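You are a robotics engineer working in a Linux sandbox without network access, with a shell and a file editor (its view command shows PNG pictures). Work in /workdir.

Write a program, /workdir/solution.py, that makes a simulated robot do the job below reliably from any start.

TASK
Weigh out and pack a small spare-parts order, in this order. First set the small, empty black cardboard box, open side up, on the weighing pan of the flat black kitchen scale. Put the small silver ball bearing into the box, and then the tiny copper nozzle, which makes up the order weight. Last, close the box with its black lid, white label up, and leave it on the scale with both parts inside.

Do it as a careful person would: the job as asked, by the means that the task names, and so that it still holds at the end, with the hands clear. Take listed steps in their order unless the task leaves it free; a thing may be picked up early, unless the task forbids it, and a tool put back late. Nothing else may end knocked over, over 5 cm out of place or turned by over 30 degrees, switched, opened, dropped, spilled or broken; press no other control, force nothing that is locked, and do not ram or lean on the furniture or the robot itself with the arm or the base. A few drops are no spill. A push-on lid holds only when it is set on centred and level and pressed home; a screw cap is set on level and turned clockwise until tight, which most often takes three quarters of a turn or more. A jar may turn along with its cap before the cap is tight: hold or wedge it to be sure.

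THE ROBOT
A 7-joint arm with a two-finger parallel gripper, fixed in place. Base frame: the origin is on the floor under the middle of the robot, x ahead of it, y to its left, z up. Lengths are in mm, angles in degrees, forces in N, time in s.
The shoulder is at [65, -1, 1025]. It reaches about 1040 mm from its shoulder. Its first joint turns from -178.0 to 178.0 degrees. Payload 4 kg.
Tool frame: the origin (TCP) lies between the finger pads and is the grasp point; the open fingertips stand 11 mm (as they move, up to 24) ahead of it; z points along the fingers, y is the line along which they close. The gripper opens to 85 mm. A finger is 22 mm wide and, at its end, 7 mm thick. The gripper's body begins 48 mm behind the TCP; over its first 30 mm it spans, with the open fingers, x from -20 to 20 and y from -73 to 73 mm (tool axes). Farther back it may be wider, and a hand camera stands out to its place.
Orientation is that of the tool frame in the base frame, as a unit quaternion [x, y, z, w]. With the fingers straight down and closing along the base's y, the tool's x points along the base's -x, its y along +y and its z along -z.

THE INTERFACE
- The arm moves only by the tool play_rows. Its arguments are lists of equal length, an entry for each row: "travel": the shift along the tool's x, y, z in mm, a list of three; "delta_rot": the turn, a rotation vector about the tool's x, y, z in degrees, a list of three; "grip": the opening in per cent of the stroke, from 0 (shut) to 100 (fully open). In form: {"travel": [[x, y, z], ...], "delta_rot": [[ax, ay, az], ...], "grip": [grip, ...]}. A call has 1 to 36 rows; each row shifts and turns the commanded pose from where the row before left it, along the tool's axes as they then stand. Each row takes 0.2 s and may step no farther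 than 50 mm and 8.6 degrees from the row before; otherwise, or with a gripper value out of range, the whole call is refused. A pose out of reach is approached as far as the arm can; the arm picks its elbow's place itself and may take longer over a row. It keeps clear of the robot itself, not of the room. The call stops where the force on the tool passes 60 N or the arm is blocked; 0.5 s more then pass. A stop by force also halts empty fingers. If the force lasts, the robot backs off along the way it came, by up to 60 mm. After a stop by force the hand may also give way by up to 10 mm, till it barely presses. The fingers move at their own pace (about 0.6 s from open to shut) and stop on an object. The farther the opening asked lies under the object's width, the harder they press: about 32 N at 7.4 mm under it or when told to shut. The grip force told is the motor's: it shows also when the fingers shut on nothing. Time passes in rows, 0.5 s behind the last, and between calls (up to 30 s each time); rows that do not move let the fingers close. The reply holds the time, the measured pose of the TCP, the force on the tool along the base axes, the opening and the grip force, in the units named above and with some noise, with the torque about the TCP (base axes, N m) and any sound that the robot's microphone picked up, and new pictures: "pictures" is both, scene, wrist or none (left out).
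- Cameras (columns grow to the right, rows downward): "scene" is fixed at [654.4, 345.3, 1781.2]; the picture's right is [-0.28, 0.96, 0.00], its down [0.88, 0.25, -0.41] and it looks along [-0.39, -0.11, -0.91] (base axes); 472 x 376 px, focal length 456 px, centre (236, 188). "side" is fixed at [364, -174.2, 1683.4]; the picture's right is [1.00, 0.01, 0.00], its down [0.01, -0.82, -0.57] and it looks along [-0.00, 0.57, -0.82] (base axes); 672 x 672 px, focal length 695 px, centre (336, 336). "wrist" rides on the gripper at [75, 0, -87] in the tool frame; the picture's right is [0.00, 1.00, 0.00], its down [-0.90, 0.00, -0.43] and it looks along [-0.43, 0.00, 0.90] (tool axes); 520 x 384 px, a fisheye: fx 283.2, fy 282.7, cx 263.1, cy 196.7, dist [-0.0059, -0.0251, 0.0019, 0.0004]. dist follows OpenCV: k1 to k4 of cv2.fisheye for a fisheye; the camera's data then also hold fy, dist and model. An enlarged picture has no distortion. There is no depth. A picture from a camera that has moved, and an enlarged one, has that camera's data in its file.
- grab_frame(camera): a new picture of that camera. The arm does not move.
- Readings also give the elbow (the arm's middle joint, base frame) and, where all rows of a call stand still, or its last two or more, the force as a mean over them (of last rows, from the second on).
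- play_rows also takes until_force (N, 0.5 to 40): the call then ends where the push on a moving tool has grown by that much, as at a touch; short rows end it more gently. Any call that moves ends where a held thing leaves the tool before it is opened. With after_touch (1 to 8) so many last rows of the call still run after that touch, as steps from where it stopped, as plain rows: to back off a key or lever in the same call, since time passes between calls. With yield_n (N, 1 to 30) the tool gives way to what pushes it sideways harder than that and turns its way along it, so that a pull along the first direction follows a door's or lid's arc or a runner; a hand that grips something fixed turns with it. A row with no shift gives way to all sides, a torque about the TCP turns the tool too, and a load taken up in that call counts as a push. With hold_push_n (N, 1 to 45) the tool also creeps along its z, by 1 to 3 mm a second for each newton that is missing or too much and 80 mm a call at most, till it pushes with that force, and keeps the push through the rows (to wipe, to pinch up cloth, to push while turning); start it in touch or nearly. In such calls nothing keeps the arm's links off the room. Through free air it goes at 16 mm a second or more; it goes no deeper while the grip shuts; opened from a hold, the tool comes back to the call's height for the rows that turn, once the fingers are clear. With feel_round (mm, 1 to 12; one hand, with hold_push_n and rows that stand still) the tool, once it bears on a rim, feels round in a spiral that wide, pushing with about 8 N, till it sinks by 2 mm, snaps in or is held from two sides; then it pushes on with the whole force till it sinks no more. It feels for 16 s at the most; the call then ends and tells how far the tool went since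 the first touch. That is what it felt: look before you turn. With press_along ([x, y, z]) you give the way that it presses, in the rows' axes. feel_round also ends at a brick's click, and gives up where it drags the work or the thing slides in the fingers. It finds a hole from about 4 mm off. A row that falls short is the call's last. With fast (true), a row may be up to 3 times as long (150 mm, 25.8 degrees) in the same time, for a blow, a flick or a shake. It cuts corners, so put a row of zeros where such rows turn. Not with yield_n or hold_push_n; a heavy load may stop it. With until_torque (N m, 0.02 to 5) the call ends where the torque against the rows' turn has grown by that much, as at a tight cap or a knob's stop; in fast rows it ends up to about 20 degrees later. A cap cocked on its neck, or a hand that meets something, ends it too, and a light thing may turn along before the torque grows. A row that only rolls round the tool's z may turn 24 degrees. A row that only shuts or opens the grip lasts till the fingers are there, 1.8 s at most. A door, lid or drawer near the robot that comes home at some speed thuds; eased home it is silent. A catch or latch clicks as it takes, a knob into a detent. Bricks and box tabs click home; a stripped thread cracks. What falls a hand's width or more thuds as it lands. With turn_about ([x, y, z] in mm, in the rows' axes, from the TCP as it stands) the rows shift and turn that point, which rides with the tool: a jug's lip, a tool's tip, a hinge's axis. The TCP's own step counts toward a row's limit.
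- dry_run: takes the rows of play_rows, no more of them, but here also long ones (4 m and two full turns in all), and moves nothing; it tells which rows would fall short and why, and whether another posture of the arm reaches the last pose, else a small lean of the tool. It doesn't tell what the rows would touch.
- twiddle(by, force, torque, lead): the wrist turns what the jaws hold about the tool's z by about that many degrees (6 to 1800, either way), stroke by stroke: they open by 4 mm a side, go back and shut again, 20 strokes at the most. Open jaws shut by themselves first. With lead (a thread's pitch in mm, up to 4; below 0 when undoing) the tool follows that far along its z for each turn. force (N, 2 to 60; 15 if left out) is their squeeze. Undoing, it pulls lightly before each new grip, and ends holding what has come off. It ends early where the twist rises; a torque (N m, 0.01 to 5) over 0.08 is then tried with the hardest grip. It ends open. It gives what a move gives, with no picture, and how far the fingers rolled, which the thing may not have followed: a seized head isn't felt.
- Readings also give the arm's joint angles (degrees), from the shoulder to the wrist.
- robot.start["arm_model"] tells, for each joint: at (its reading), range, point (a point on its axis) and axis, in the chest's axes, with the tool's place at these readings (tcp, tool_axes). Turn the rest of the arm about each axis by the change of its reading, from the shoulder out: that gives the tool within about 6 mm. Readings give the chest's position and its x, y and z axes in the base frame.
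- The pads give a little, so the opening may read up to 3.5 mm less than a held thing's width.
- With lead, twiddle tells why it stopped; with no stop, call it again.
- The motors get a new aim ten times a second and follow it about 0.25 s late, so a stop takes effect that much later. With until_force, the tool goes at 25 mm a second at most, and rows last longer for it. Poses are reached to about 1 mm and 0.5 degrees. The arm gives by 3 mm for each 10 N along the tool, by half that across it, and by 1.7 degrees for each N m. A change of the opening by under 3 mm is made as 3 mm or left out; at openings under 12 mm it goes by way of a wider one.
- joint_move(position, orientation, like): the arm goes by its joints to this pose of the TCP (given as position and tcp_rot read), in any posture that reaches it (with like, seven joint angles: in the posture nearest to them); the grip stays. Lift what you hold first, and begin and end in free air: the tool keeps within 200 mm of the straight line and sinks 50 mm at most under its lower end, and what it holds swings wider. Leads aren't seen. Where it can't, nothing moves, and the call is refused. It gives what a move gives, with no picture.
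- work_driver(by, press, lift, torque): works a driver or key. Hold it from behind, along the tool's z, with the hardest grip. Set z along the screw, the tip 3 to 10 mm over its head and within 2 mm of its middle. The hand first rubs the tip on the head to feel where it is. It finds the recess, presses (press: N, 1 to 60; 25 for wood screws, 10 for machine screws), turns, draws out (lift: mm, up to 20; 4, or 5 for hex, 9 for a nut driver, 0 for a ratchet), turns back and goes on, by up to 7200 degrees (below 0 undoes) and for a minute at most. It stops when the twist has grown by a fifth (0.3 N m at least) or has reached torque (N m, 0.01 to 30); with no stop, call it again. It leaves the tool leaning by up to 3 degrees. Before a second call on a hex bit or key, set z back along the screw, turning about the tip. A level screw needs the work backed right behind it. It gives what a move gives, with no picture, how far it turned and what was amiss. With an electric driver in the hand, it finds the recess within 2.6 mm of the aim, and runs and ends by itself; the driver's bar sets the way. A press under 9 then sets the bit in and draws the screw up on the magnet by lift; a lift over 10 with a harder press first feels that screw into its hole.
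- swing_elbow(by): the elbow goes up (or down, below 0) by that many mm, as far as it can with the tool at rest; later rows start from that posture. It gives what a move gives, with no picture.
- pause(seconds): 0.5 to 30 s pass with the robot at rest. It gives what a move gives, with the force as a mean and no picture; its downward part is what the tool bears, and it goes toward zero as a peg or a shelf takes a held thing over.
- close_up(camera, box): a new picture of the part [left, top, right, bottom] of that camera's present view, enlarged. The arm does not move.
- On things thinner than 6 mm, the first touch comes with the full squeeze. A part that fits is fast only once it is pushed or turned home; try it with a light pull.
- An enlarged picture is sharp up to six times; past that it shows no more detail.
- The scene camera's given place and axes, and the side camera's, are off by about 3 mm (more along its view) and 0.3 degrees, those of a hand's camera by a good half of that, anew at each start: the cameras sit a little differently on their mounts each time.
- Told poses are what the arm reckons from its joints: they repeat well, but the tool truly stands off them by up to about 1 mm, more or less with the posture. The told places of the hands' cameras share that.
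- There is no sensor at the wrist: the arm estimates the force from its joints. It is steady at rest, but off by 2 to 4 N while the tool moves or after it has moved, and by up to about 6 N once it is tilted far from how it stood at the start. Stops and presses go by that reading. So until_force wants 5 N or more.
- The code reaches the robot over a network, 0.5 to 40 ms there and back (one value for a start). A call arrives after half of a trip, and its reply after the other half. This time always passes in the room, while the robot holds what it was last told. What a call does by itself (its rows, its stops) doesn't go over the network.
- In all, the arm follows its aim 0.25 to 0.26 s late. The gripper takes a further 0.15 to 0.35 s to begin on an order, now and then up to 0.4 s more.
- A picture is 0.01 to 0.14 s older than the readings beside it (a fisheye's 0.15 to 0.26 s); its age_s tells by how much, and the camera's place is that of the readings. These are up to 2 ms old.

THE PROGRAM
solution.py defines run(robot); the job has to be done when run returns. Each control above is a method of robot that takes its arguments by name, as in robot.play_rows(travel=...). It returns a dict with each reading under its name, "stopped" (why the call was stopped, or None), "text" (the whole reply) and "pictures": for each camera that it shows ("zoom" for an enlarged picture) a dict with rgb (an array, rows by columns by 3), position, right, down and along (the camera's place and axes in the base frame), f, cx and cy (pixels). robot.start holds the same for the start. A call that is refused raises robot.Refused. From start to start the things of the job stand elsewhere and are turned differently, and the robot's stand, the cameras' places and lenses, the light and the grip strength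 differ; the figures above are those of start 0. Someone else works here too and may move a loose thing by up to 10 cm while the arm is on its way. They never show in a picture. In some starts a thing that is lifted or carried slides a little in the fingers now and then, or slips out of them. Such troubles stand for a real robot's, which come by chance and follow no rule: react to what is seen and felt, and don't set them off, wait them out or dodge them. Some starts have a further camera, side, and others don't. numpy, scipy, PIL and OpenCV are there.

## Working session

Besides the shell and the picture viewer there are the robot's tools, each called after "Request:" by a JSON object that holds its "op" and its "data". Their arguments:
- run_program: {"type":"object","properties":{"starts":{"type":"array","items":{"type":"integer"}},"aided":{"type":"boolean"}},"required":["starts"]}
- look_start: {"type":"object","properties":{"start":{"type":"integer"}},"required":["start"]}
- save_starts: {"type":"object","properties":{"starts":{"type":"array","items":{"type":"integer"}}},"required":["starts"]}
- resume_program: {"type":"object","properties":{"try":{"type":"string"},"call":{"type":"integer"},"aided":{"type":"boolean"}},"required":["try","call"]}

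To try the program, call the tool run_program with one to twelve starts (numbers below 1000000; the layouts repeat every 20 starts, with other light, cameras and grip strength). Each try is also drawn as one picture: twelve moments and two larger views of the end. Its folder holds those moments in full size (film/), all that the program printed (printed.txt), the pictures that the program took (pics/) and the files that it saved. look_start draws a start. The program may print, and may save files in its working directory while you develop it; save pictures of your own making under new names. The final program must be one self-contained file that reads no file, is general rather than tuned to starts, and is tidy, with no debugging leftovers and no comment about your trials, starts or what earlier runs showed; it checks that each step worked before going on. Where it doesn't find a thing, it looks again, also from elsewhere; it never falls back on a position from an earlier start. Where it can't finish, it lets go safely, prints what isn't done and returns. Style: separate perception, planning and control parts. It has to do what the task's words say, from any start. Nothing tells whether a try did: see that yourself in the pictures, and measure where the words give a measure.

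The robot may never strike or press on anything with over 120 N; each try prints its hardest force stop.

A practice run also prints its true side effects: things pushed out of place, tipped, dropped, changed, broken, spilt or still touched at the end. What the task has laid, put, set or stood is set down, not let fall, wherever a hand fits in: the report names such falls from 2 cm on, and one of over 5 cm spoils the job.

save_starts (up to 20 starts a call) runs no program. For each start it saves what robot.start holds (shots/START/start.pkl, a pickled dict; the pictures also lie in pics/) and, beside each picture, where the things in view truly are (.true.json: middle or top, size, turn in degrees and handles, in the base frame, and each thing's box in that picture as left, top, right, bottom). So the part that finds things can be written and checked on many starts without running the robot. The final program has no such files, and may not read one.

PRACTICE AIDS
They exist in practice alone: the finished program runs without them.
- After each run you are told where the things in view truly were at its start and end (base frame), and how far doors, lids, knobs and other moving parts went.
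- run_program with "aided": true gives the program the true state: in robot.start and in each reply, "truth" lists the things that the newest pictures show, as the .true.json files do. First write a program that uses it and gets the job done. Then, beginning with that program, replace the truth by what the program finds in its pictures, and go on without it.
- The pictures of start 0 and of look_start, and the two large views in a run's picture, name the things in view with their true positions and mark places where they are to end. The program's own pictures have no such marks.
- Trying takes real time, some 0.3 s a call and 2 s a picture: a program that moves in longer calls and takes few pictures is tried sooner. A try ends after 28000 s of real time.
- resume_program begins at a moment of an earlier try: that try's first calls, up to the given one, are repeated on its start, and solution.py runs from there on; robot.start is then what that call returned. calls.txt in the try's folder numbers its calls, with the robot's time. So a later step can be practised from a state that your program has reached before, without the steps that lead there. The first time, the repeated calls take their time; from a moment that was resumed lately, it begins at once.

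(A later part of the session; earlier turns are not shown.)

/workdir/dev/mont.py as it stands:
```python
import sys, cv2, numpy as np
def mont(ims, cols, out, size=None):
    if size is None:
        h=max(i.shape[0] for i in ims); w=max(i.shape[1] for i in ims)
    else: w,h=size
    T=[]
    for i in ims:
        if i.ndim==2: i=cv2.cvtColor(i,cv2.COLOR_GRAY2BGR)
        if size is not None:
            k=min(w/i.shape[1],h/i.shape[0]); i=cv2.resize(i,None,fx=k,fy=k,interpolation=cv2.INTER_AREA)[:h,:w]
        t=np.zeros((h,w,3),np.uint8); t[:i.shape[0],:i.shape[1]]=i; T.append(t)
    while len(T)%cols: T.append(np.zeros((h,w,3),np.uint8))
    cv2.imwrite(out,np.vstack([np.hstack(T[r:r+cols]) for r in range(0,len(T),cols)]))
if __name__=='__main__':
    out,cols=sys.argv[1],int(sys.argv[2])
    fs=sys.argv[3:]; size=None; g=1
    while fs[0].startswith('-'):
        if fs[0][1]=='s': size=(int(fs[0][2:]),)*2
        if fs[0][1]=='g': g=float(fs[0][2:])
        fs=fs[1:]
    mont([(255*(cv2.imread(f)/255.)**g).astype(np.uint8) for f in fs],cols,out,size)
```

```bash
cd /workdir; d=$(ls -d runs/* | tail -1); echo $d; grep -v -e chest -e elbow -e 'joint' $d/printed.txt | cut -c1-170; ls $d/pics/*zoom.png
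```

```text
runs/003_start0
go [ 480.  330. 1100.] 0 -> [480.2, 329.3, 1101.2] -0.34 w 85.1 0.1 F [-0.2, 0.8, 1.2] None [56.5, 34.3, 40.8, 54.2, -21.7, 97.9, -24.4] t 5.2
pause [480.0, 329.1, 1100.8] [1.0, -0.001, 0.001, 0.001] [-0.1, 1.2, 1.1] 6.2
pause [480.0, 329.1, 1100.8] [1.0, -0.001, 0.001, 0.001] [-0.1, 1.2, 1.1] 7.2
pause [480.0, 329.1, 1100.8] [1.0, -0.001, 0.001, 0.001] [-0.1, 1.3, 1.1] 8.3
go [480. 300. 980.] 0 -> [480.0, 300.6, 980.3] -0.11 w 85.1 0.0 F [0.9, 0.0, 0.8] None [58.4, 34.5, 40.3, 77.7, -22.1, 75.8, -17.9] t 9.6
pause [479.9, 300.8, 980.5] [1.0, -0.001, 0.001, 0.001] [1.0, 0.4, 0.5] 10.6
pause [479.9, 300.8, 980.4] [1.0, -0.001, 0.001, 0.001] [1.1, 0.2, 0.5] 11.7
pause [479.9, 300.8, 980.5] [1.0, -0.001, 0.001, 0.001] [1.0, 0.3, 0.6] 12.7
step (0, 0, 0) (0, 0, 0) 0 [479.9, 300.8, 980.5] [1.0, -0.001, 0.001, 0.001] -0.11 [1.1, 0.3, 0.5] 13.4
step (0, 0, 0) (0, 0, 0) 0 [479.9, 300.8, 980.4] [1.0, -0.001, 0.001, 0.001] -0.11 [0.9, 0.4, 0.5] 14.2
step (0, 0, 0) (0, 0, 0) 0 [479.9, 300.8, 980.4] [1.0, -0.001, 0.001, 0.001] -0.11 [1.0, 0.3, 0.6] 14.9
step (0, 0, 0) (0, 0, 0) 0 [479.9, 300.8, 980.5] [1.0, -0.001, 0.001, 0.001] -0.11 [1.2, 0.3, 0.6] 15.6
step (0.3, 0, 0) (0, 0, 0) 0 [481.1, 301.0, 979.4] [1.0, -0.001, 0.0, 0.001] -0.11 [0.2, 0.0, 0.9] 16.3
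step (0.3, 0, 0) (0, 0, 0) 0 [481.1, 301.0, 979.5] [1.0, -0.001, 0.0, 0.001] -0.11 [0.2, 0.0, 1.1] 17.1
step (0.3, 0, 0) (0, 0, 0) 0 [481.1, 301.0, 979.5] [1.0, -0.001, 0.0, 0.001] -0.11 [0.2, -0.1, 1.0] 17.8
step (0.3, 0, 0) (0, 0, 0) 0 [481.1, 301.0, 979.4] [1.0, -0.001, 0.0, 0.001] -0.11 [0.2, -0.1, 1.0] 18.5
step (0.3, 0, 0) (0, 0, 0) 0 [481.9, 301.3, 979.5] [1.0, -0.001, 0.0, 0.001] -0.11 [-0.8, 0.0, 1.0] 19.3
step (0.3, 0, 0) (0, 0, 0) 0 [482.0, 301.3, 979.4] [1.0, -0.001, 0.0, 0.001] -0.11 [-0.8, 0.2, 1.1] 20.0
step (-0.3, 0, 0) (0, 0, 0) 0 [482.0, 301.3, 979.5] [1.0, -0.001, 0.0, 0.001] -0.11 [-0.9, 0.1, 1.1] 20.7
step (-0.3, 0, 0) (0, 0, 0) 0 [481.9, 301.3, 979.5] [1.0, -0.001, 0.0, 0.001] -0.11 [-0.8, 0.1, 1.0] 21.5
step (-0.3, 0, 0) (0, 0, 0) 0 [481.0, 300.9, 979.3] [1.0, -0.001, 0.001, 0.001] -0.11 [0.3, 0.3, 0.6] 22.2
step (-0.3, 0, 0) (0, 0, 0) 0 [481.0, 300.8, 979.3] [1.0, -0.001, 0.0, 0.001] -0.11 [0.3, 0.2, 0.6] 22.9
step (-0.3, 0, 0) (0, 0, 0) 0 [481.0, 300.8, 979.3] [1.0, -0.001, 0.0, 0.001] -0.11 [0.3, 0.2, 0.6] 23.6
step (-0.3, 0, 0) (0, 0, 0) 0 [480.0, 300.8, 979.5] [1.0, -0.001, 0.001, 0.001] -0.11 [1.0, 0.2, 0.6] 24.4
step (0, 1, 0) (0, 0, 0) 0 [480.2, 299.7, 979.3] [1.0, -0.001, 0.0, 0.001] -0.11 [0.5, 0.6, -0.1] 25.1
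step (0, 1, 0) (0, 0, 0) 0 [480.4, 298.7, 979.3] [1.0, -0.001, 0.0, 0.001] -0.11 [-0.2, 0.6, 0.3] 25.9
step (0, 1, 0) (0, 0, 0) 0 [480.8, 297.7, 979.5] [1.0, -0.001, 0.0, 0.001] -0.11 [0.1, 1.1, -0.1] 26.6
step (0, 1, 0) (0, 0, 0) 0 [480.0, 296.7, 979.4] [1.0, -0.001, 0.0, 0.001] -0.11 [0.4, 1.5, 0.4] 27.3
step (0, -1, 0) (0, 0, 0) 0 [479.8, 297.9, 979.6] [1.0, -0.001, 0.001, 0.001] -0.11 [0.9, 0.8, -0.8] 28.0
step (0, -1, 0) (0, 0, 0) 0 [480.3, 299.0, 979.5] [1.0, -0.001, 0.0, 0.001] -0.11 [1.1, -0.3, -1.2] 28.8
step (0, -1, 0) (0, 0, 0) 0 [480.0, 299.9, 979.7] [1.0, -0.001, 0.0, 0.001] -0.11 [1.1, -0.7, -1.5] 29.5
step (0, -1, 0) (0, 0, 0) 0 [479.9, 300.8, 979.8] [1.0, -0.001, 0.0, 0.001] -0.11 [1.0, -0.7, -1.5] 30.2
step (0, 0, 0) (0, 0, 0.3) 0 [480.0, 300.7, 979.6] [1.0, -0.001, 0.0, 0.001] -0.11 [1.1, -0.8, -1.4] 31.0
step (0, 0, 0) (0, 0, 0.3) 0 [480.0, 300.5, 979.6] [1.0, -0.005, -0.001, -0.003] -0.57 [0.9, -0.6, -1.1] 31.7
step (0, 0, 0) (0, 0, 0.3) 0 [480.0, 300.6, 979.8] [1.0, -0.005, -0.001, -0.004] -0.57 [0.8, -0.6, -1.1] 32.4
step (0, 0, 0) (0, 0, 0.3) 0 [480.0, 300.6, 979.7] [1.0, -0.009, -0.001, -0.004] -1.03 [0.8, -0.9, -0.1] 33.2
step (0, 0, 0) (0, 0, -0.3) 0 [480.0, 300.6, 979.7] [1.0, -0.01, -0.001, -0.003] -1.15 [0.9, -0.8, -0.1] 33.9
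step (0, 0, 0) (0, 0, -0.3) 0 [480.1, 300.6, 979.7] [1.0, -0.005, -0.001, -0.003] -0.57 [1.2, -0.4, 0.2] 34.6
step (0, 0, 0) (0, 0, -0.3) 0 [480.0, 300.6, 979.8] [1.0, -0.005, -0.001, -0.004] -0.57 [1.1, -0.4, 0.2] 35.4
step (0, 0, 0) (0, 0, -0.3) 0 [480.1, 300.6, 979.7] [1.0, -0.001, -0.001, -0.004] -0.12 [0.5, -0.5, 0.2] 36.1
step (0, 0, 20) (0, 0, 0) 0 [480.2, 300.6, 960.1] [1.0, -0.001, -0.002, -0.003] -0.12 [1.2, -1.0, 1.7] 36.8
pause [480.2, 300.7, 960.2] [1.0, -0.001, -0.001, -0.004] [1.2, -1.0, 1.5] 37.8
step (0, 0, -20) (0, 0, 0) 0 [480.2, 300.7, 979.6] [1.0, -0.001, 0.0, -0.004] -0.11 [1.7, 0.1, -0.5] 38.6
pause [480.3, 300.6, 979.6] [1.0, -0.001, -0.001, -0.003] [1.8, 0.1, -0.5] 39.6
step (0, 0, 20) (0, 0, 0) 0 [479.9, 300.2, 959.4] [1.0, -0.001, -0.002, -0.003] -0.12 [0.5, -0.1, 1.0] 40.3
pause [480.0, 300.4, 959.8] [1.0, -0.001, -0.001, -0.003] [0.6, -0.1, 0.9] 41.4
step (0, 0, -20) (0, 0, 0) 0 [480.6, 300.3, 980.4] [1.0, -0.001, 0.0, -0.003] -0.11 [1.0, 0.8, 0.2] 42.1
pause [480.5, 300.3, 979.9] [1.0, -0.001, -0.001, -0.003] [1.0, 0.8, 0.1] 43.1
step (0, 0, 20) (0, 0, 0) 0 [480.2, 300.4, 959.7] [1.0, -0.001, -0.002, -0.004] -0.12 [2.6, 0.9, 1.2] 43.9
pause [480.3, 300.5, 960.0] [1.0, -0.001, -0.001, -0.004] [2.4, 0.9, 0.9] 44.9
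step (0, 0, -20) (0, 0, 0) 0 [480.7, 300.7, 979.7] [1.0, -0.001, 0.0, -0.004] -0.11 [-0.7, 0.9, 0.6] 45.6
pause [480.6, 300.6, 979.3] [1.0, -0.001, -0.001, -0.003] [-0.6, 0.7, 0.6] 46.6
step (20, 0, 0) (0, 0, 0) 3 [499.9, 300.4, 980.1] [1.0, -0.001, -0.001, -0.003] -0.11 [1.1, 1.1, 0.2] 48.0
pause [499.9, 300.4, 980.1] [1.0, -0.001, -0.001, -0.003] [1.1, 1.1, 0.1] 49.0
step (-20, 0, 0) (0, 0, 0) 3 [480.0, 301.0, 979.9] [1.0, -0.001, -0.001, -0.003] -0.11 [2.9, 1.5, 1.0] 50.3
pause [480.0, 300.9, 979.8] [1.0, -0.001, -0.001, -0.003] [2.9, 1.5, 1.0] 51.4
step (20, 0, 0) (0, 0, 0) 3 [500.3, 300.1, 979.5] [1.0, -0.001, -0.001, -0.003] -0.11 [-0.2, 0.9, -0.3] 52.7
pause [500.3, 300.1, 979.6] [1.0, -0.001, -0.001, -0.004] [-0.2, 0.8, -0.2] 53.7
step (-20, 0, 0) (0, 0, 0) 3 [480.4, 300.7, 979.6] [1.0, -0.001, -0.001, -0.004] -0.12 [1.7, -0.5, 1.8] 55.1
pause [480.3, 300.7, 979.5] [1.0, -0.001, -0.001, -0.004] [1.7, -0.4, 1.8] 56.1
step (20, 0, 0) (0, 0, 0) 3 [500.2, 300.5, 979.3] [1.0, -0.001, -0.001, -0.004] -0.12 [0.0, 0.5, -0.1] 57.4
pause [500.2, 300.4, 979.4] [1.0, -0.001, -0.001, -0.004] [0.0, 0.5, -0.2] 58.5
step (-20, 0, 0) (0, 0, 0) 3 [480.3, 300.6, 979.7] [1.0, -0.001, -0.001, -0.004] -0.12 [2.4, 1.2, 0.4] 59.8
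pause [480.3, 300.6, 979.6] [1.0, -0.001, -0.001, -0.004] [2.3, 1.2, 0.4] 60.8
jaws 85 -> [480.3, 300.6, 979.7] w 85.1 0.1 F [2.4, 1.3, 0.4] None t 61.5
jaws 85 -> [480.3, 300.6, 979.6] w 85.1 0.0 F [2.4, 1.2, 0.3] None t 62.3
jaws 60 -> [480.3, 300.6, 979.6] w 60.4 0.1 F [2.3, 1.2, 0.3] None t 63.7
jaws 60 -> [480.3, 300.6, 979.6] w 60.4 0.0 F [2.3, 1.2, 0.2] None t 64.4
jaws 45 -> [480.3, 300.6, 979.6] w 45.2 0.0 F [2.4, 1.3, 0.4] None t 65.6
jaws 45 -> [480.3, 300.6, 979.6] w 45.2 0.0 F [2.3, 1.2, 0.4] None t 66.3
jaws 22 -> [480.3, 300.6, 979.6] w 22.4 0.0 F [2.3, 1.3, 0.3] None t 67.5
jaws 22 -> [480.3, 300.6, 979.6] w 22.4 0.1 F [2.3, 1.2, 0.4] None t 68.2
jaws 7 -> [480.3, 300.6, 979.6] w 6.5 0.1 F [2.4, 1.1, 0.5] None t 69.4
jaws 7 -> [480.3, 300.6, 979.6] w 6.5 0.1 F [2.4, 1.2, 0.4] None t 70.1
jaws 0 -> [480.3, 300.6, 979.6] w 0.0 26.0 F [2.4, 1.1, 0.5] None t 71.3
jaws 0 -> [480.3, 300.6, 979.6] w 0.0 25.8 F [2.3, 1.1, 0.4] None t 72.0
go [480. 300. 901.] 0 -> [480.3, 299.8, 900.8] 0.23 w 85.1 0.0 F [1.9, 0.1, 1.4] None [57.4, 39.0, 37.4, 85.3, -24.8, 64.3, -15.1] t 73.4
go [480. 300. 886.] 0 -> [480.0, 300.2, 891.7] 0.0 w 85.1 0.6 F [2.3, -1.0, 1.9] stopped in row 14: the force on the tool changed by as much as was asked; the commanded p
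time_s: 76.7
position: [480.0, 300.2, 891.7]
tcp_rot: [1.0, 0.0, 0.001, 0.0]
wrist_force: [2.3, -1.0, 1.9]
ft_torque: [0.2, 0.33, -0.04]
width: 85.1
gripper_force: 0.6
stopped in row 14: the force on the tool changed by as much as was asked; the commanded pose now lies on the row's line, as far along as the tool got
pause [480.1, 299.3, 891.5] [1.0, 0.0, 0.001, 0.0] [2.2, -0.4, 1.4] 77.7
tip 85 11.014202253363628 11.5
go [480. 300. 930.] 0 -> [480.8, 300.1, 930.2] 0.0 w 85.1 0.2 F [2.1, 0.4, 1.1] None [58.0, 37.0, 38.7, 83.1, -23.9, 68.1, -16.1] t 78.6
go [480. 300. 909.] 0 -> [479.2, 300.3, 908.5] 0.0 w 60.4 0.1 F [0.7, 0.9, 1.1] None [57.5, 38.5, 37.7, 84.6, -24.7, 65.7, -15.4] t 79.8
go [480. 300. 894.] 0 -> [479.5, 300.5, 899.6] 0.0 w 60.4 0.0 F [1.9, 0.3, 2.7] stopped in row 14: the force on the tool changed by as much as was asked; the commanded po
time_s: 83.0
position: [479.5, 300.5, 899.6]
tcp_rot: [1.0, 0.0, 0.001, 0.0]
wrist_force: [1.9, 0.3, 2.7]
ft_torque: [0.03, 0.31, 0.15]
width: 60.4
gripper_force: 0.0
stopped in row 14: the force on the tool changed by as much as was asked; the commanded pose now lies on the row's line, as far along as the tool got
pause [479.6, 300.7, 899.6] [1.0, 0.0, 0.001, 0.0] [2.0, 0.6, 2.2] 84.0
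tip 60 19.019227214559812 19.600000000000023
go [480. 300. 930.] 0 -> [480.2, 299.6, 930.3] 0.0 w 60.4 0.1 F [2.0, 1.3, -0.7] None [57.6, 36.7, 37.9, 83.3, -23.4, 67.9, -16.4] t 84.8
go [480.  300.  911.9] 0 -> [480.6, 300.0, 911.2] 0.0 w 45.2 0.0 F [2.7, 0.6, 2.6] None [57.1, 38.1, 37.1, 84.5, -24.1, 65.7, -15.8] t 85.9
go [480.  300.  896.9] 0 -> [479.9, 299.7, 902.5] 0.0 w 45.2 0.1 F [1.1, 0.4, 3.4] stopped in row 13: the force on the tool changed by as much as was asked; the commanded
time_s: 89.1
position: [479.9, 299.7, 902.5]
tcp_rot: [1.0, 0.0, -0.001, 0.001]
wrist_force: [1.1, 0.4, 3.4]
ft_torque: [-0.02, 0.24, -0.04]
width: 45.2
gripper_force: 0.1
stopped in row 13: the force on the tool changed by as much as was asked; the commanded pose now lies on the row's line, as far along as the tool got
pause [480.0, 299.8, 902.5] [1.0, 0.0, -0.001, 0.001] [1.3, 0.6, 3.3] 90.1
tip 45 21.929500270801668 22.5
go [480. 300. 930.] 0 -> [480.5, 299.8, 930.3] -0.11 w 45.2 0.0 F [2.6, 0.8, -0.1] None [57.1, 36.6, 37.2, 83.1, -23.0, 67.8, -16.8] t 90.8
go [480.  300.  914.2] 0 -> [479.5, 300.0, 913.5] -0.11 w 22.4 0.0 F [1.8, 0.8, 3.5] None [56.9, 37.6, 36.5, 84.7, -23.6, 65.4, -16.3] t 92.0
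go [480.  300.  899.2] 0 -> [479.5, 299.9, 904.7] -0.11 w 22.4 0.1 F [1.9, -0.6, 2.4] stopped in row 14: the force on the tool changed by as much as was asked; the comman
time_s: 95.4
position: [479.5, 299.9, 904.7]
tcp_rot: [1.0, -0.001, 0.001, -0.001]
wrist_force: [1.9, -0.6, 2.4]
ft_torque: [0.18, 0.31, -0.01]
width: 22.4
gripper_force: 0.1
stopped in row 14: the force on the tool changed by as much as was asked; the commanded pose now lies on the row's line, as far along as the tool got
pause [479.6, 300.0, 904.7] [1.0, -0.001, 0.001, -0.001] [2.0, -0.6, 1.8] 96.4
tip 22 24.236352085016733 24.700000000000045
go [480. 300. 930.] 0 -> [480.3, 300.7, 930.3] 0.46 w 22.4 0.0 F [1.2, -0.8, 1.2] None [56.4, 36.7, 36.3, 82.5, -22.5, 68.3, -16.8] t 97.1
go [480.  300.  914.5] 0 -> [479.6, 299.6, 913.7] -0.11 w 6.5 0.0 F [1.1, 0.0, 2.4] None [56.8, 37.6, 36.1, 84.4, -22.8, 65.6, -17.0] t 98.3
go [480.  300.  899.5] 0 -> [479.5, 299.5, 904.9] -0.11 w 6.5 0.0 F [1.9, -0.4, 4.2] stopped in row 15: the force on the tool changed by as much as was asked; the command
time_s: 101.7
position: [479.5, 299.5, 904.9]
tcp_rot: [1.0, -0.001, 0.0, -0.001]
wrist_force: [1.9, -0.4, 4.2]
ft_torque: [0.11, 0.33, 0.03]
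width: 6.5
gripper_force: 0.0
stopped in row 15: the force on the tool changed by as much as was asked; the commanded pose now lies on the row's line, as far along as the tool got
pause [479.7, 299.5, 904.9] [1.0, -0.001, 0.0, -0.001] [2.3, -0.4, 3.5] 102.8
tip 7 24.46520686467595 24.899999999999977
go [480. 300. 930.] 0 -> [480.5, 299.8, 930.0] -0.11 w 6.5 0.1 F [1.7, 1.7, 1.9] None [56.3, 36.4, 35.9, 83.1, -22.2, 67.6, -17.4] t 103.5
go [625. 151. 925.] 0 -> [625.1, 151.2, 924.5] 0.0 w 85.1 0.0 F [1.4, -0.6, 0.7] None [31.2, 45.7, 34.4, 66.0, -24.5, 75.5, 1.1] t 105.6
runs/003_start0/pics/078_zoom.png
runs/003_start0/pics/081_zoom.png
runs/003_start0/pics/085_zoom.png
runs/003_start0/pics/088_zoom.png
runs/003_start0/pics/091_zoom.png
runs/003_start0/pics/095_zoom.png
runs/003_start0/pics/122_zoom.png
```

```bash
cd /workdir/runs/003_start0/pics; python3 ../../../dev/mont.py /workdir/v/a.png 3 078_zoom.png 085_zoom.png 088_zoom.png 091_zoom.png 095_zoom.png 122_zoom.png
```

```text
(no output)
```

View /workdir/v/a.png

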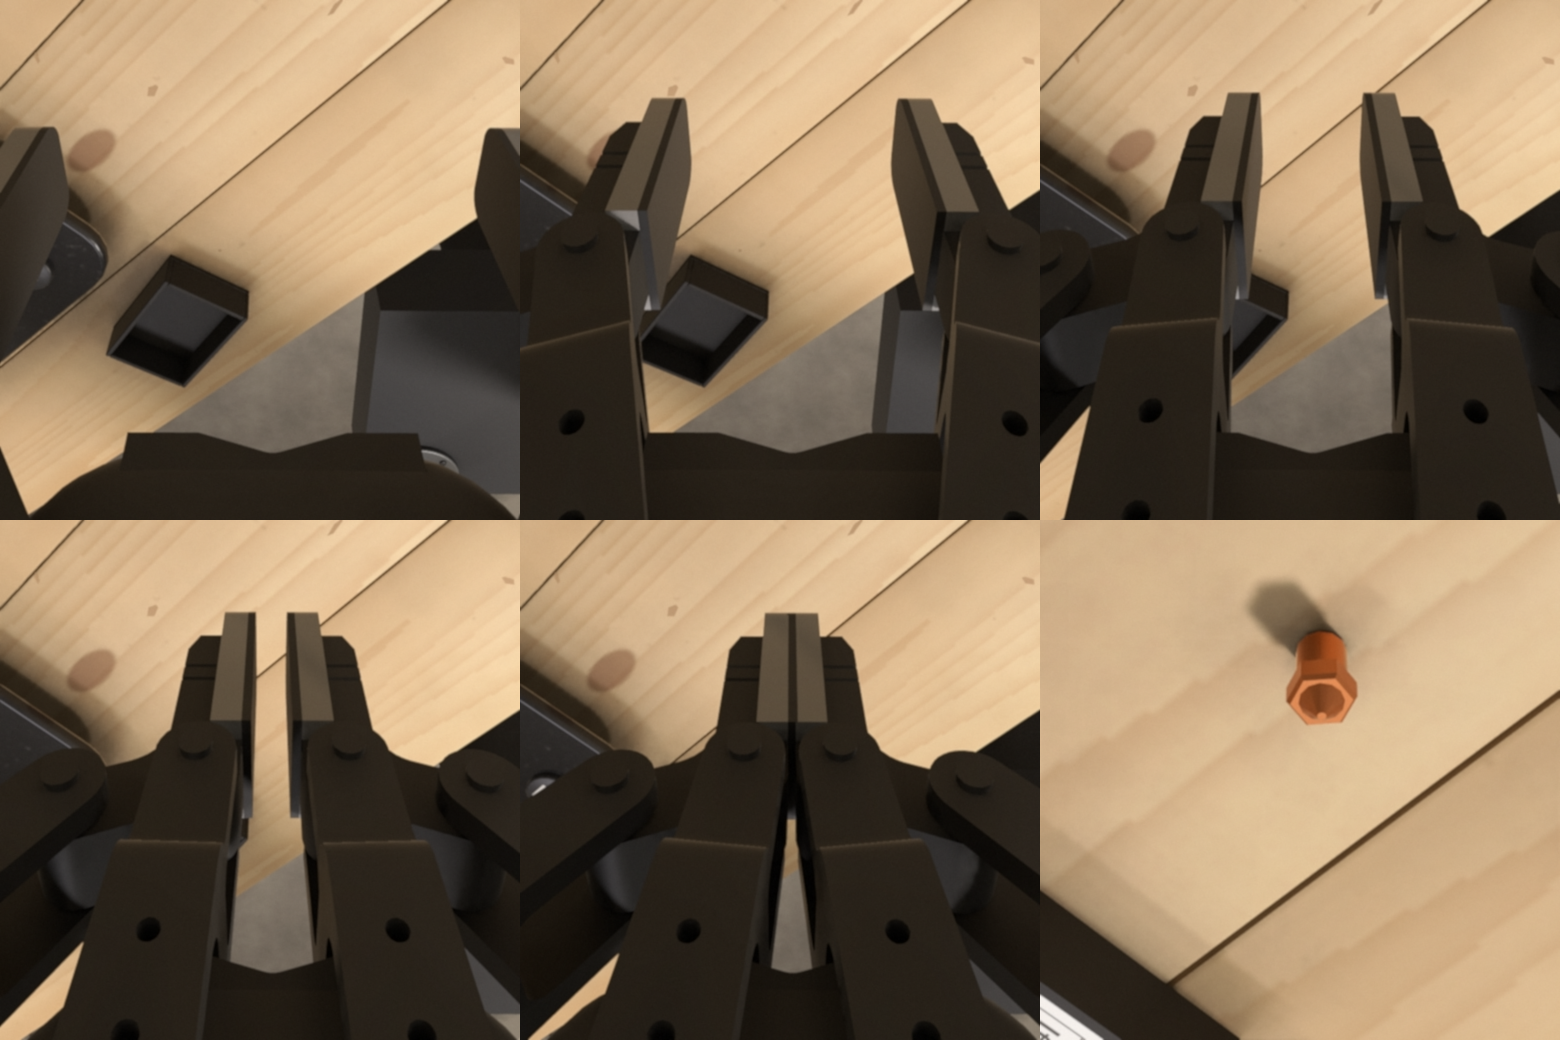

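```bash
cd /workdir; cat > dev/lib1.py <<'EOF'
import numpy as np, cv2, pickle, time
from scipy.spatial.transform import Rotation as Rot

def frame(psi, tilt=0.0):
    c, s = np.cos(np.radians(psi)), np.sin(np.radians(psi))
    R = np.array([[c, s, 0], [s, -c, 0], [0, 0, -1.0]])
    return R @ Rot.from_euler('y', tilt, degrees=True).as_matrix()

def tip(w):
    return 11.6 + np.sqrt(57.5**2 - (37 - (85 - w) / 2)**2) - 44

def U(a): return np.array([np.cos(np.radians(a)), np.sin(np.radians(a))])

class Arm:
    def __init__(s, robot):
        s.r = robot; s.last = robot.start; s.grip = min(100, robot.start['width']/0.85); s.truth = {}
        s.note(robot.start); s.shots=[]
        s.cp = s.p; s.cR = s.R; s.cpsi = s.psi()
    def note(s, rep):
        if 'position' in rep: s.last = rep
        for t in (rep.get('truth') or []):
            if isinstance(t, dict): s.truth[t['name']] = t
        return rep
    @property
    def p(s): return np.array(s.last['position'], float)
    @property
    def R(s): return Rot.from_quat(s.last['tcp_rot']).as_matrix()
    def psi(s):
        R = s.R; y = R[:,1]
        h = np.degrees(np.arctan2(y[0], -y[1]))
        az = np.degrees(np.arctan2(s.p[1], s.p[0]-60))
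        ref = s.last['joint angles'][6] + az
        return h + 360*np.round((ref-h)/360)
    def go(s, p, psi=None, tilt=0.0, w=None, step=40, hold=0, **kw):
        p0, R0, psi0 = s.cp, s.cR, s.cpsi
        if psi is None: psi = psi0
        if w is not None: s.grip = w/0.85
        e0 = Rot.from_matrix(frame(psi0).T @ R0).as_rotvec()
        e1 = np.array([0, np.radians(tilt), 0])
        p = np.array(p, float)
        n = int(max(1, np.ceil(np.linalg.norm(p-p0)/step), np.ceil(np.hypot(psi-psi0, np.degrees(np.linalg.norm(e1-e0)))/8.0)))
        tr, dr = [], []
        pa, Ra = p0, R0
        for k in range(1, n+1):
            t = k/n
            pb = p0 + (p-p0)*t
            Rb = frame(psi0+(psi-psi0)*t) @ Rot.from_rotvec(e0+(e1-e0)*t).as_matrix()
            tr.append((Ra.T@(pb-pa)).tolist()); dr.append(Rot.from_matrix(Ra.T@Rb).as_rotvec(degrees=True).tolist())
            pa, Ra = pb, Rb
        tr += [[0,0,0]]*hold; dr += [[0,0,0]]*hold
        for i in range(0, len(tr), 36):
            rep = s.note(s.r.play_rows(travel=tr[i:i+36], delta_rot=dr[i:i+36], grip=[s.grip]*len(tr[i:i+36]), **kw))
            if rep['stopped']: break
        s.cp, s.cR, s.cpsi = p, Rb, psi
        if rep['stopped']:
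            d = (p-p0)/np.linalg.norm(p-p0); s.cp = p0 + d*((s.p-p0)@d)
        print('go', np.round(p,1), round(psi,1), '->', rep['position'], round(s.psi(),2), 'w', rep['width'], rep['gripper_force'], 'F', rep['wrist_force'], (rep['stopped'] or '')[:40], 't', rep['time_s'], [l for l in rep['text'].split('\n') if 'sound' in l or 'hear' in l or 'micro' in l])
        return rep
    def jaws(s, w, n=1):
        s.grip = w/0.85
        rep = s.note(s.r.play_rows(travel=[[0,0,0]]*n, delta_rot=[[0,0,0]]*n, grip=[s.grip]*n))
        print('jaws', w, '->', rep['position'], 'w', rep['width'], rep['gripper_force'], 'F', rep['wrist_force'], rep['stopped'], 't', rep['time_s'])
        return rep
    def wait(s, t=0.5):
        return s.note(s.r.pause(seconds=t))
    def shot(s, tag, P=None, r=45, box=None, cam='wrist'):
        if box is None:
            if cam == 'wrist':
                q = s.R.T @ (np.array(P)-s.p) - [75,0,-87]
                v = np.array([q[1], q@[-.9024,0,-.4309], q@[-.4309,0,.9024]])
                th = np.arctan2(np.hypot(v[0],v[1]), v[2]); k = 283*th/np.hypot(v[0],v[1])
                u = np.array([263+k*v[0], 196.7+k*v[1]]); h = 283*r/np.linalg.norm(v); W,H = 520,384
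            else:
                c = s.r.start['pictures'][cam]; q = np.array(P)-c['position']; d=q@c['along']
                u = np.array([c['cx']+c['f']*(q@c['right'])/d, c['cy']+c['f']*(q@c['down'])/d]); h = c['f']*r/d; H,W = c['rgb'].shape[:2]
            box = [int(max(0,u[0]-h)), int(max(0,u[1]-h)), int(min(W,u[0]+h)), int(min(H,u[1]+h))]
        rep = s.note(s.r.close_up(camera=cam, box=box))
        pic = rep['pictures']['zoom']
        s.shots.append(dict(tag=tag, pic=pic, p=s.p, R=s.R, w=s.last['width'], truth=dict(s.truth), cam=cam))
        cv2.imwrite(f'{len(s.shots):03d}_{tag}.png', pic['rgb'][:,:,::-1])
        return pic
    def save(s):
        pickle.dump(s.shots, open('shots.pkl','wb'))
EOF
cat dev/lib1.py > solution.py; cat >> solution.py <<'EOF'

def near(a, ref, per=180): return a + per*np.round((ref-a)/per)

def run(robot):
    a = Arm(robot)
    T = 880
    def show(*ns):
        for n in ns: print('   TRUTH', a.truth[n])
    pan = np.array(a.truth['kitchen scale pan']['top'])
    # box
    t = a.truth['nozzle box']; c = np.array(t['centre']); psi = near(t['yaw'], 40)
    a.go([c[0], c[1], 1000], psi, w=60, hold=2)
    a.shot('box_look', c)
    a.go([c[0], c[1], T+tip(40)+3], psi, step=20, hold=1)
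    a.shot('box_pre', c)
    a.jaws(38)
    a.shot('box_grip', c)
    a.go([c[0], c[1], 980], psi, step=20)
    a.shot('box_held', a.p-[0,0,20])
    B = 45
    a.go([pan[0], pan[1], 980], B)
    a.go([pan[0], pan[1], pan[2]+tip(40)+3+8], B, step=20)
    a.go([pan[0], pan[1], pan[2]+tip(40)+3-4], B, step=1, until_force=5)
    a.jaws(55)
    a.go([pan[0], pan[1], 980], B, w=55, step=20); a.jaws(85)
    a.shot('box_pan', pan+[0,0,8]); a.shot('disp', box=[100,100,420,380])
    show('nozzle box')
    bc = np.array(a.truth['nozzle box']['centre'])
    # bearing: fingers close along the box's long axis
    t = a.truth['ball bearing']; c = np.array(t['centre'])
    a.go([c[0], c[1], 980], B-90, w=40, hold=1)
    a.shot('brg_look', c, 30)
    a.go([c[0], c[1], T+tip(22)+1.5], step=20, hold=1)
    a.jaws(18)
    a.shot('brg_grip', c, 30)
    a.go([c[0], c[1], 980], step=20)
    a.shot('brg_held', a.p-[0,0,22], 30)
    q = bc[:2] - 4*U(B) + 4*U(B+90)
    a.go([*q, 980]); a.go([*q, pan[2]+tip(22)+22], step=20, hold=1)
    a.shot('brg_above', bc)
    a.go([*q, pan[2]+tip(22)-2], step=1.5, until_force=5)
    a.shot('brg_in', bc)
    a.jaws(25)
    a.go([*q, 980], step=15); a.jaws(60)
    a.shot('brg_done', bc); a.shot('disp', box=[100,100,420,380])
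    show('nozzle box','ball bearing')
    # nozzle
    t = a.truth['copper nozzle']; c = np.array(t['centre'])
    a.go([c[0], c[1], 980], B, w=25, hold=1)
    a.shot('noz_look', c, 30)
    a.go([c[0], c[1], T+tip(7)+4], step=20, hold=1)
    a.jaws(4)
    a.shot('noz_grip', c, 30)
    a.go([c[0], c[1], 980], step=20)
    a.shot('noz_held', a.p-[0,0,22], 30)
    q = bc[:2] + 12*U(B) - 4*U(B+90)
    a.go([*q, 980]); a.go([*q, pan[2]+tip(22)+25], step=20, hold=1)
    a.go([*q, pan[2]+tip(22)-2], step=1.5, until_force=5)
    a.shot('noz_in', bc)
    a.jaws(12)
    a.go([*q, 980], step=15); a.jaws(60)
    a.shot('noz_done', bc); a.shot('disp', box=[100,100,420,380])
    show('nozzle box','ball bearing','copper nozzle')
    # lid
    t = a.truth['nozzle box lid']; c = np.array(t['centre']); psi = near(t['yaw'], 40)
    a.go([c[0], c[1], 980], psi, w=65, hold=1)
    a.shot('lid_look', c)
    a.go([c[0], c[1], T+tip(45)+3], step=20, hold=1)
    a.jaws(42)
    a.shot('lid_grip', c)
    a.go([c[0], c[1], 980], step=20)
    a.shot('lid_held', a.p-[0,0,20])
    t = a.truth['nozzle box']; bc = np.array(t['centre']); B = near(t['yaw'], B)
    a.go([*bc[:2], 980], B); a.go([*bc[:2], pan[2]+tip(45)+3+25], step=20, hold=1)
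    a.shot('lid_above', bc+[0,0,15]); a.shot('lid_above_side', bc+[0,0,15], cam='side'); show('nozzle box','nozzle box lid')
    a.go([*bc[:2], pan[2]+tip(45)-2], step=1, until_force=6)
    a.shot('lid_on', bc); a.shot('lid_on_side', bc, cam='side'); show('nozzle box','nozzle box lid')
    a.jaws(60)
    a.go([*bc[:2], 980], step=15); a.jaws(85)
    a.shot('lid_done', bc); a.shot('lid_done_side', bc, cam='side'); a.shot('disp', box=[100,100,420,380])
    show('nozzle box','nozzle box lid')
    a.save()
EOF
```

```text
(no output)
```

Request:
{"op": "run_program", "data": {"starts": [0], "aided": true}}

```text
start 0: the program ran to its end; ended at 79 s after 69 calls; force stops 0; side effects: none; picture: runs/004_start0/film.png
truly, at the start (base frame, mm): nozzle box middle [331.0, 342.0, 887.0], turned -33.0 degrees; kitchen scale pan top [409.0, 508.0, 898.0], turned -45.0 degrees; ball bearing middle [581.0, 100.0, 883.0], turned -64.0 degrees; copper nozzle middle [605.0, 151.0, 886.0], turned -85.0 degrees; nozzle box lid middle [536.0, 199.0, 886.0], turned 132.0 degrees; kitchen scale tare button middle [374.0, 395.0, 899.0], slid to -0.0 (shut 0.0, open 2.0); kitchen scale middle [396.0, 495.0, 889.0], turned -45.0 degrees
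truly, at the end (base frame, mm): nozzle box middle [407.0, 507.0, 905.0], turned 45.0 degrees; kitchen scale pan top [409.0, 508.0, 898.0], turned -45.0 degrees; ball bearing middle [402.0, 507.0, 903.0], turned -69.0 degrees; copper nozzle middle [420.0, 515.0, 906.0], turned -75.0 degrees; nozzle box lid middle [407.0, 507.0, 908.0], turned -135.0 degrees; kitchen scale middle [396.0, 495.0, 889.0], turned -45.0 degrees; kitchen scale tare button middle [374.0, 395.0, 899.0], slid to -0.0 (shut 0.0, open 2.0); frame corner screw middle [317.0, 701.0, 902.0], turned to 0.0 degrees (shut 0.0, open 1440.0); frame corner middle [354.0, 708.0, 889.0], turned -45.0 degrees; steel parts dish middle [686.0, 495.0, 901.0], turned -45.0 degrees; orange test cube middle [665.0, 643.0, 890.0], turned 5.0 degrees; white test cube middle [706.0, 621.0, 890.0], turned -20.0 degrees; glass wash jar middle [226.0, 820.0, 925.0], turned -45.0 degrees; filament dryer cord middle [649.0, 778.0, 891.0]; filament dryer dial middle [477.0, 873.0, 923.0], turned to 0.0 degrees (shut 0.0, open 180.0); spares case latch middle [768.0, 301.0, 965.0], slid to 0.0 (shut 0.0, open 26.0)
truly, parts that move: kitchen scale tare button slides from 0 (shut) to 2 (open) mm: -0 at the start, -0 to -0 on the way, -0 at the end; spares case latch slides from 0 (shut) to 26 (open) mm: 0 at the start, 0 to 0 on the way, 0 at the end; filament dryer dial turns from 0 (shut) to 180 (open) degrees: 0 at the start, 0 to 0 on the way, 0 at the end; spares case lid turns from 0 (shut) to 96 (open) degrees: -0 at the start, -0 to -0 on the way, -0 at the end; frame corner screw turns from 0 (shut) to 1440 (open) degrees: 0 at the start, 0 to 0 on the way, 0 at the end
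 [1.7, -0.3, 0.3] None t 55.3
go [419.3 513.7 980. ] 45 -> [419.8, 513.3, 980.1] 44.92 w 12.0 0.0 F [1.7, 0.0, 0.1]  t 56.4 []
jaws 60 -> [419.8, 513.4, 980.0] w 60.0 0.0 F [1.3, 0.2, 0.1] None t 57.8
   TRUTH {'name': 'nozzle box', 'centre': [407.0, 507.0, 905.0], 'size': [54.0, 40.0, 15.0], 'yaw': 45.0, 'tilt': 0, 'foot_top_z': [898.0, 913.0]}
   TRUTH {'name': 'ball bearing', 'centre': [402.0, 507.0, 903.0], 'size': [22.0, 22.0, 7.0], 'yaw': -70.0, 'tilt': 0, 'foot_top_z': [900.0, 907.0]}
   TRUTH {'name': 'copper nozzle', 'centre': [420.0, 515.0, 906.0], 'size': [8.0, 7.0, 12.0], 'yaw': -75.0, 'tilt': 0, 'foot_top_z': [900.0, 912.0]}
go [536. 199. 980.] -48.0 -> [536.0, 199.0, 979.7] -48.01 w 64.8 0.0 F [1.0, 1.5, 2.1]  t 61.0 []
go [536.  199.  905.5] -48.0 -> [536.7, 198.8, 905.3] -47.9 w 64.8 0.1 F [1.8, -0.7, 3.0]  t 62.6 []
jaws 42 -> [536.7, 198.8, 905.4] w 44.5 7.4 F [1.9, -0.8, 2.9] None t 63.7
go [536. 199. 980.] -48.0 -> [536.4, 199.1, 980.6] -47.8 w 44.5 7.4 F [0.5, -0.4, -0.1]  t 65.1 []
go [407. 507. 980.] 45.0 -> [407.6, 507.3, 979.9] 44.92 w 44.5 7.4 F [0.9, -1.1, 2.2]  t 68.1 []
go [407.  507.  948.5] 45.0 -> [408.2, 506.8, 948.3] 44.92 w 44.5 7.8 F [2.3, -1.7, 2.4]  t 69.2 []
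   TRUTH {'name': 'nozzle box', 'centre': [407.0, 507.0, 905.0], 'size': [54.0, 40.0, 15.0], 'yaw': 45.0, 'tilt': 0, 'foot_top_z': [898.0, 913.0]}
   TRUTH {'name': 'nozzle box lid', 'centre': [407.0, 507.0, 926.0], 'size': [59.0, 45.0, 13.0], 'yaw': -135.0, 'tilt': 0, 'foot_top_z': [920.0, 933.0]}
go [407.  507.  918.5] 45.0 -> [408.1, 506.7, 930.1] 44.92 w 44.8 8.8 F [0.4, 0.4, 3.5] stopped in row 24: the force on the tool t 74.7 []
   TRUTH {'name': 'nozzle box', 'centre': [407.0, 507.0, 905.0], 'size': [54.0, 40.0, 15.0], 'yaw': 45.0, 'tilt': 0, 'foot_top_z': [898.0, 913.0]}
   TRUTH {'name': 'nozzle box lid', 'centre': [407.0, 507.0, 908.0], 'size': [59.0, 45.0, 13.0], 'yaw': -135.0, 'tilt': 0, 'foot_top_z': [902.0, 915.0]}
jaws 60 -> [408.1, 506.6, 929.9] w 60.4 0.1 F [0.5, 0.3, 2.3] None t 76.0
go [407. 507. 980.] 45.0 -> [407.8, 506.9, 980.3] 44.92 w 60.8 0.2 F [1.3, 0.3, -0.1]  t 77.3 []
jaws 85 -> [407.7, 506.9, 980.0] w 85.1 0.1 F [1.3, 0.2, 0.2] None t 78.4
   TRUTH {'name': 'nozzle box', 'centre': [407.0, 507.0, 905.0], 'size': [54.0, 40.0, 15.0], 'yaw': 45.0, 'tilt': 0, 'foot_top_z': [898.0, 913.0]}
   TRUTH {'name': 'nozzle box lid', 'centre': [407.0, 507.0, 908.0], 'size': [59.0, 45.0, 13.0], 'yaw': -135.0, 'tilt': 0, 'foot_top_z': [902.0, 915.0]}
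```

```bash
cd /workdir; d=$(ls -d runs/* | tail -1); echo $d; cut -c1-190 $d/printed.txt | head -40; python3 dev/mont.py v/a.png 5 -s312 -g0.7 $d/0*.png; ls $d
```

```text
runs/004_start0
go [ 331.  342. 1000.] -33.0 -> [331.2, 341.5, 999.8] -32.77 w 60.4 0.1 F [-0.2, 1.4, 0.5]  t 6.4 []
go [331.  342.  906.2] -33.0 -> [331.5, 341.2, 905.4] -32.77 w 60.4 0.0 F [0.2, 1.3, 2.7]  t 8.2 []
jaws 38 -> [331.5, 341.2, 905.6] w 40.1 3.7 F [0.2, 1.2, 2.9] None t 9.4
go [331. 342. 980.] -33.0 -> [330.9, 341.8, 979.1] -32.77 w 39.5 3.9 F [2.2, 0.0, -0.2]  t 10.8 []
go [409. 508. 980.] 45 -> [409.4, 507.7, 979.2] 44.92 w 39.5 3.9 F [0.6, -1.3, 0.0]  t 13.7 []
go [409.  508.  932.2] 45 -> [409.6, 507.9, 932.1] 44.77 w 39.5 3.1 F [-0.1, 0.4, 1.6]  t 14.8 []
go [409.  508.  920.2] 45 -> [409.3, 508.4, 929.0] 44.77 w 39.5 3.6 F [0.5, 1.3, 2.7] stopped in row 7: the force on the tool  t 16.8 []
jaws 55 -> [409.3, 508.4, 929.0] w 55.7 0.1 F [0.8, 1.2, 2.2] None t 17.9
go [409. 508. 980.] 45 -> [409.3, 507.1, 979.8] 44.77 w 55.7 0.0 F [0.8, 0.3, 0.0]  t 19.1 []
jaws 85 -> [409.3, 507.6, 979.8] w 85.1 0.1 F [1.1, 0.1, 1.0] None t 20.2
   TRUTH {'name': 'nozzle box', 'centre': [408.0, 508.0, 905.0], 'size': [54.0, 40.0, 15.0], 'yaw': 45.0, 'tilt': 0, 'foot_top_z': [898.0, 913.0]}
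go [581. 100. 980.] -45 -> [580.9, 99.5, 980.4] -45.28 w 40.5 0.0 F [1.2, 0.9, 0.4]  t 23.4 []
go [581.  100.  906.3] -45 -> [581.1, 100.1, 906.5] -45.18 w 40.5 0.1 F [0.0, -0.1, 0.0]  t 25.0 []
jaws 18 -> [581.2, 100.1, 906.5] w 22.0 18.2 F [0.0, -0.1, 0.1] None t 26.6
go [581. 100. 980.] -45 -> [581.1, 99.6, 980.3] -45.18 w 22.0 18.1 F [1.4, 0.7, -2.0]  t 27.9 []
go [402.3 508.  980. ] -45 -> [403.1, 507.0, 979.8] -45.18 w 22.0 18.4 F [1.5, 0.9, 1.9]  t 31.7 []
go [402.3 508.  944.8] -45 -> [402.8, 507.2, 944.8] -45.03 w 22.0 18.0 F [1.6, 1.2, 2.8]  t 32.8 []
go [402.3 508.  920.8] -45 -> [403.2, 508.1, 931.8] -45.03 w 22.0 18.1 F [2.4, 0.8, 2.5] stopped in row 13: the force on the tool t 36.0 []
jaws 25 -> [402.4, 507.6, 931.8] w 25.3 0.0 F [2.2, 0.7, 1.0] None t 38.0
go [402.3 508.  980. ] -45 -> [402.4, 507.6, 979.9] -45.18 w 25.3 0.1 F [1.6, 0.5, 0.2]  t 39.4 []
jaws 60 -> [402.4, 507.6, 979.9] w 60.0 0.1 F [1.5, 0.6, 0.4] None t 40.5
   TRUTH {'name': 'nozzle box', 'centre': [407.0, 507.0, 905.0], 'size': [54.0, 40.0, 15.0], 'yaw': 45.0, 'tilt': 0, 'foot_top_z': [898.0, 913.0]}
   TRUTH {'name': 'ball bearing', 'centre': [402.0, 507.0, 903.0], 'size': [22.0, 22.0, 7.0], 'yaw': -70.0, 'tilt': 0, 'foot_top_z': [900.0, 907.0]}
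go [605. 151. 980.] 45 -> [604.9, 150.3, 980.1] 45.03 w 25.3 0.1 F [1.2, 1.0, 0.7]  t 43.7 []
go [605.  151.  909.1] 45 -> [604.6, 150.9, 909.0] 45.03 w 25.3 0.1 F [1.4, 0.3, 2.5]  t 45.3 []
jaws 4 -> [604.6, 150.8, 909.1] w 6.8 28.7 F [1.2, 0.1, 2.6] None t 46.5
go [605. 151. 980.] 45 -> [604.7, 151.1, 980.3] 44.92 w 6.8 28.2 F [3.0, 0.0, -0.5]  t 47.9 []
go [419.3 513.7 980. ] 45 -> [419.5, 513.7, 979.2] 44.92 w 6.8 27.8 F [1.0, -1.6, 1.9]  t 50.6 []
go [419.3 513.7 947.8] 45 -> [420.0, 513.8, 947.3] 45.03 w 6.8 28.4 F [1.0, 1.1, 3.6]  t 51.8 []
go [419.3 513.7 920.8] 45 -> [420.5, 514.1, 937.9] 44.92 w 6.8 28.2 F [1.6, -0.3, 0.1] stopped in row 10: the force on the tool t 54.3 []
jaws 12 -> [420.5, 514.0, 937.8] w 12.0 0.1 F [1.7, -0.3, 0.3] None t 55.3
go [419.3 513.7 980. ] 45 -> [419.8, 513.3, 980.1] 44.92 w 12.0 0.0 F [1.7, 0.0, 0.1]  t 56.4 []
jaws 60 -> [419.8, 513.4, 980.0] w 60.0 0.0 F [1.3, 0.2, 0.1] None t 57.8
   TRUTH {'name': 'nozzle box', 'centre': [407.0, 507.0, 905.0], 'size': [54.0, 40.0, 15.0], 'yaw': 45.0, 'tilt': 0, 'foot_top_z': [898.0, 913.0]}
   TRUTH {'name': 'ball bearing', 'centre': [402.0, 507.0, 903.0], 'size': [22.0, 22.0, 7.0], 'yaw': -70.0, 'tilt': 0, 'foot_top_z': [900.0, 907.0]}
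   TRUTH {'name': 'copper nozzle', 'centre': [420.0, 515.0, 906.0], 'size': [8.0, 7.0, 12.0], 'yaw': -75.0, 'tilt': 0, 'foot_top_z': [900.0, 912.0]}
go [536. 199. 980.] -48.0 -> [536.0, 199.0, 979.7] -48.01 w 64.8 0.0 F [1.0, 1.5, 2.1]  t 61.0 []
go [536.  199.  905.5] -48.0 -> [536.7, 198.8, 905.3] -47.9 w 64.8 0.1 F [1.8, -0.7, 3.0]  t 62.6 []
jaws 42 -> [536.7, 198.8, 905.4] w 44.5 7.4 F [1.9, -0.8, 2.9] None t 63.7
go [536. 199. 980.] -48.0 -> [536.4, 199.1, 980.6] -47.8 w 44.5 7.4 F [0.5, -0.4, -0.1]  t 65.1 []
001_box_look.png
002_box_pre.png
003_box_grip.png
004_box_held.png
005_box_pan.png
006_disp.png
007_brg_look.png
008_brg_grip.png
009_brg_held.png
010_brg_above.png
011_brg_in.png
012_brg_done.png
013_disp.png
014_noz_look.png
015_noz_grip.png
016_noz_held.png
017_noz_in.png
018_noz_done.png
019_disp.png
020_lid_look.png
021_lid_grip.png
022_lid_held.png
023_lid_above.png
024_lid_above_side.png
025_lid_on.png
026_lid_on_side.png
027_lid_done.png
028_lid_done_side.png
029_disp.png
calls.txt
film
film.png
pics
printed.txt
shots.pkl
solution.py
```

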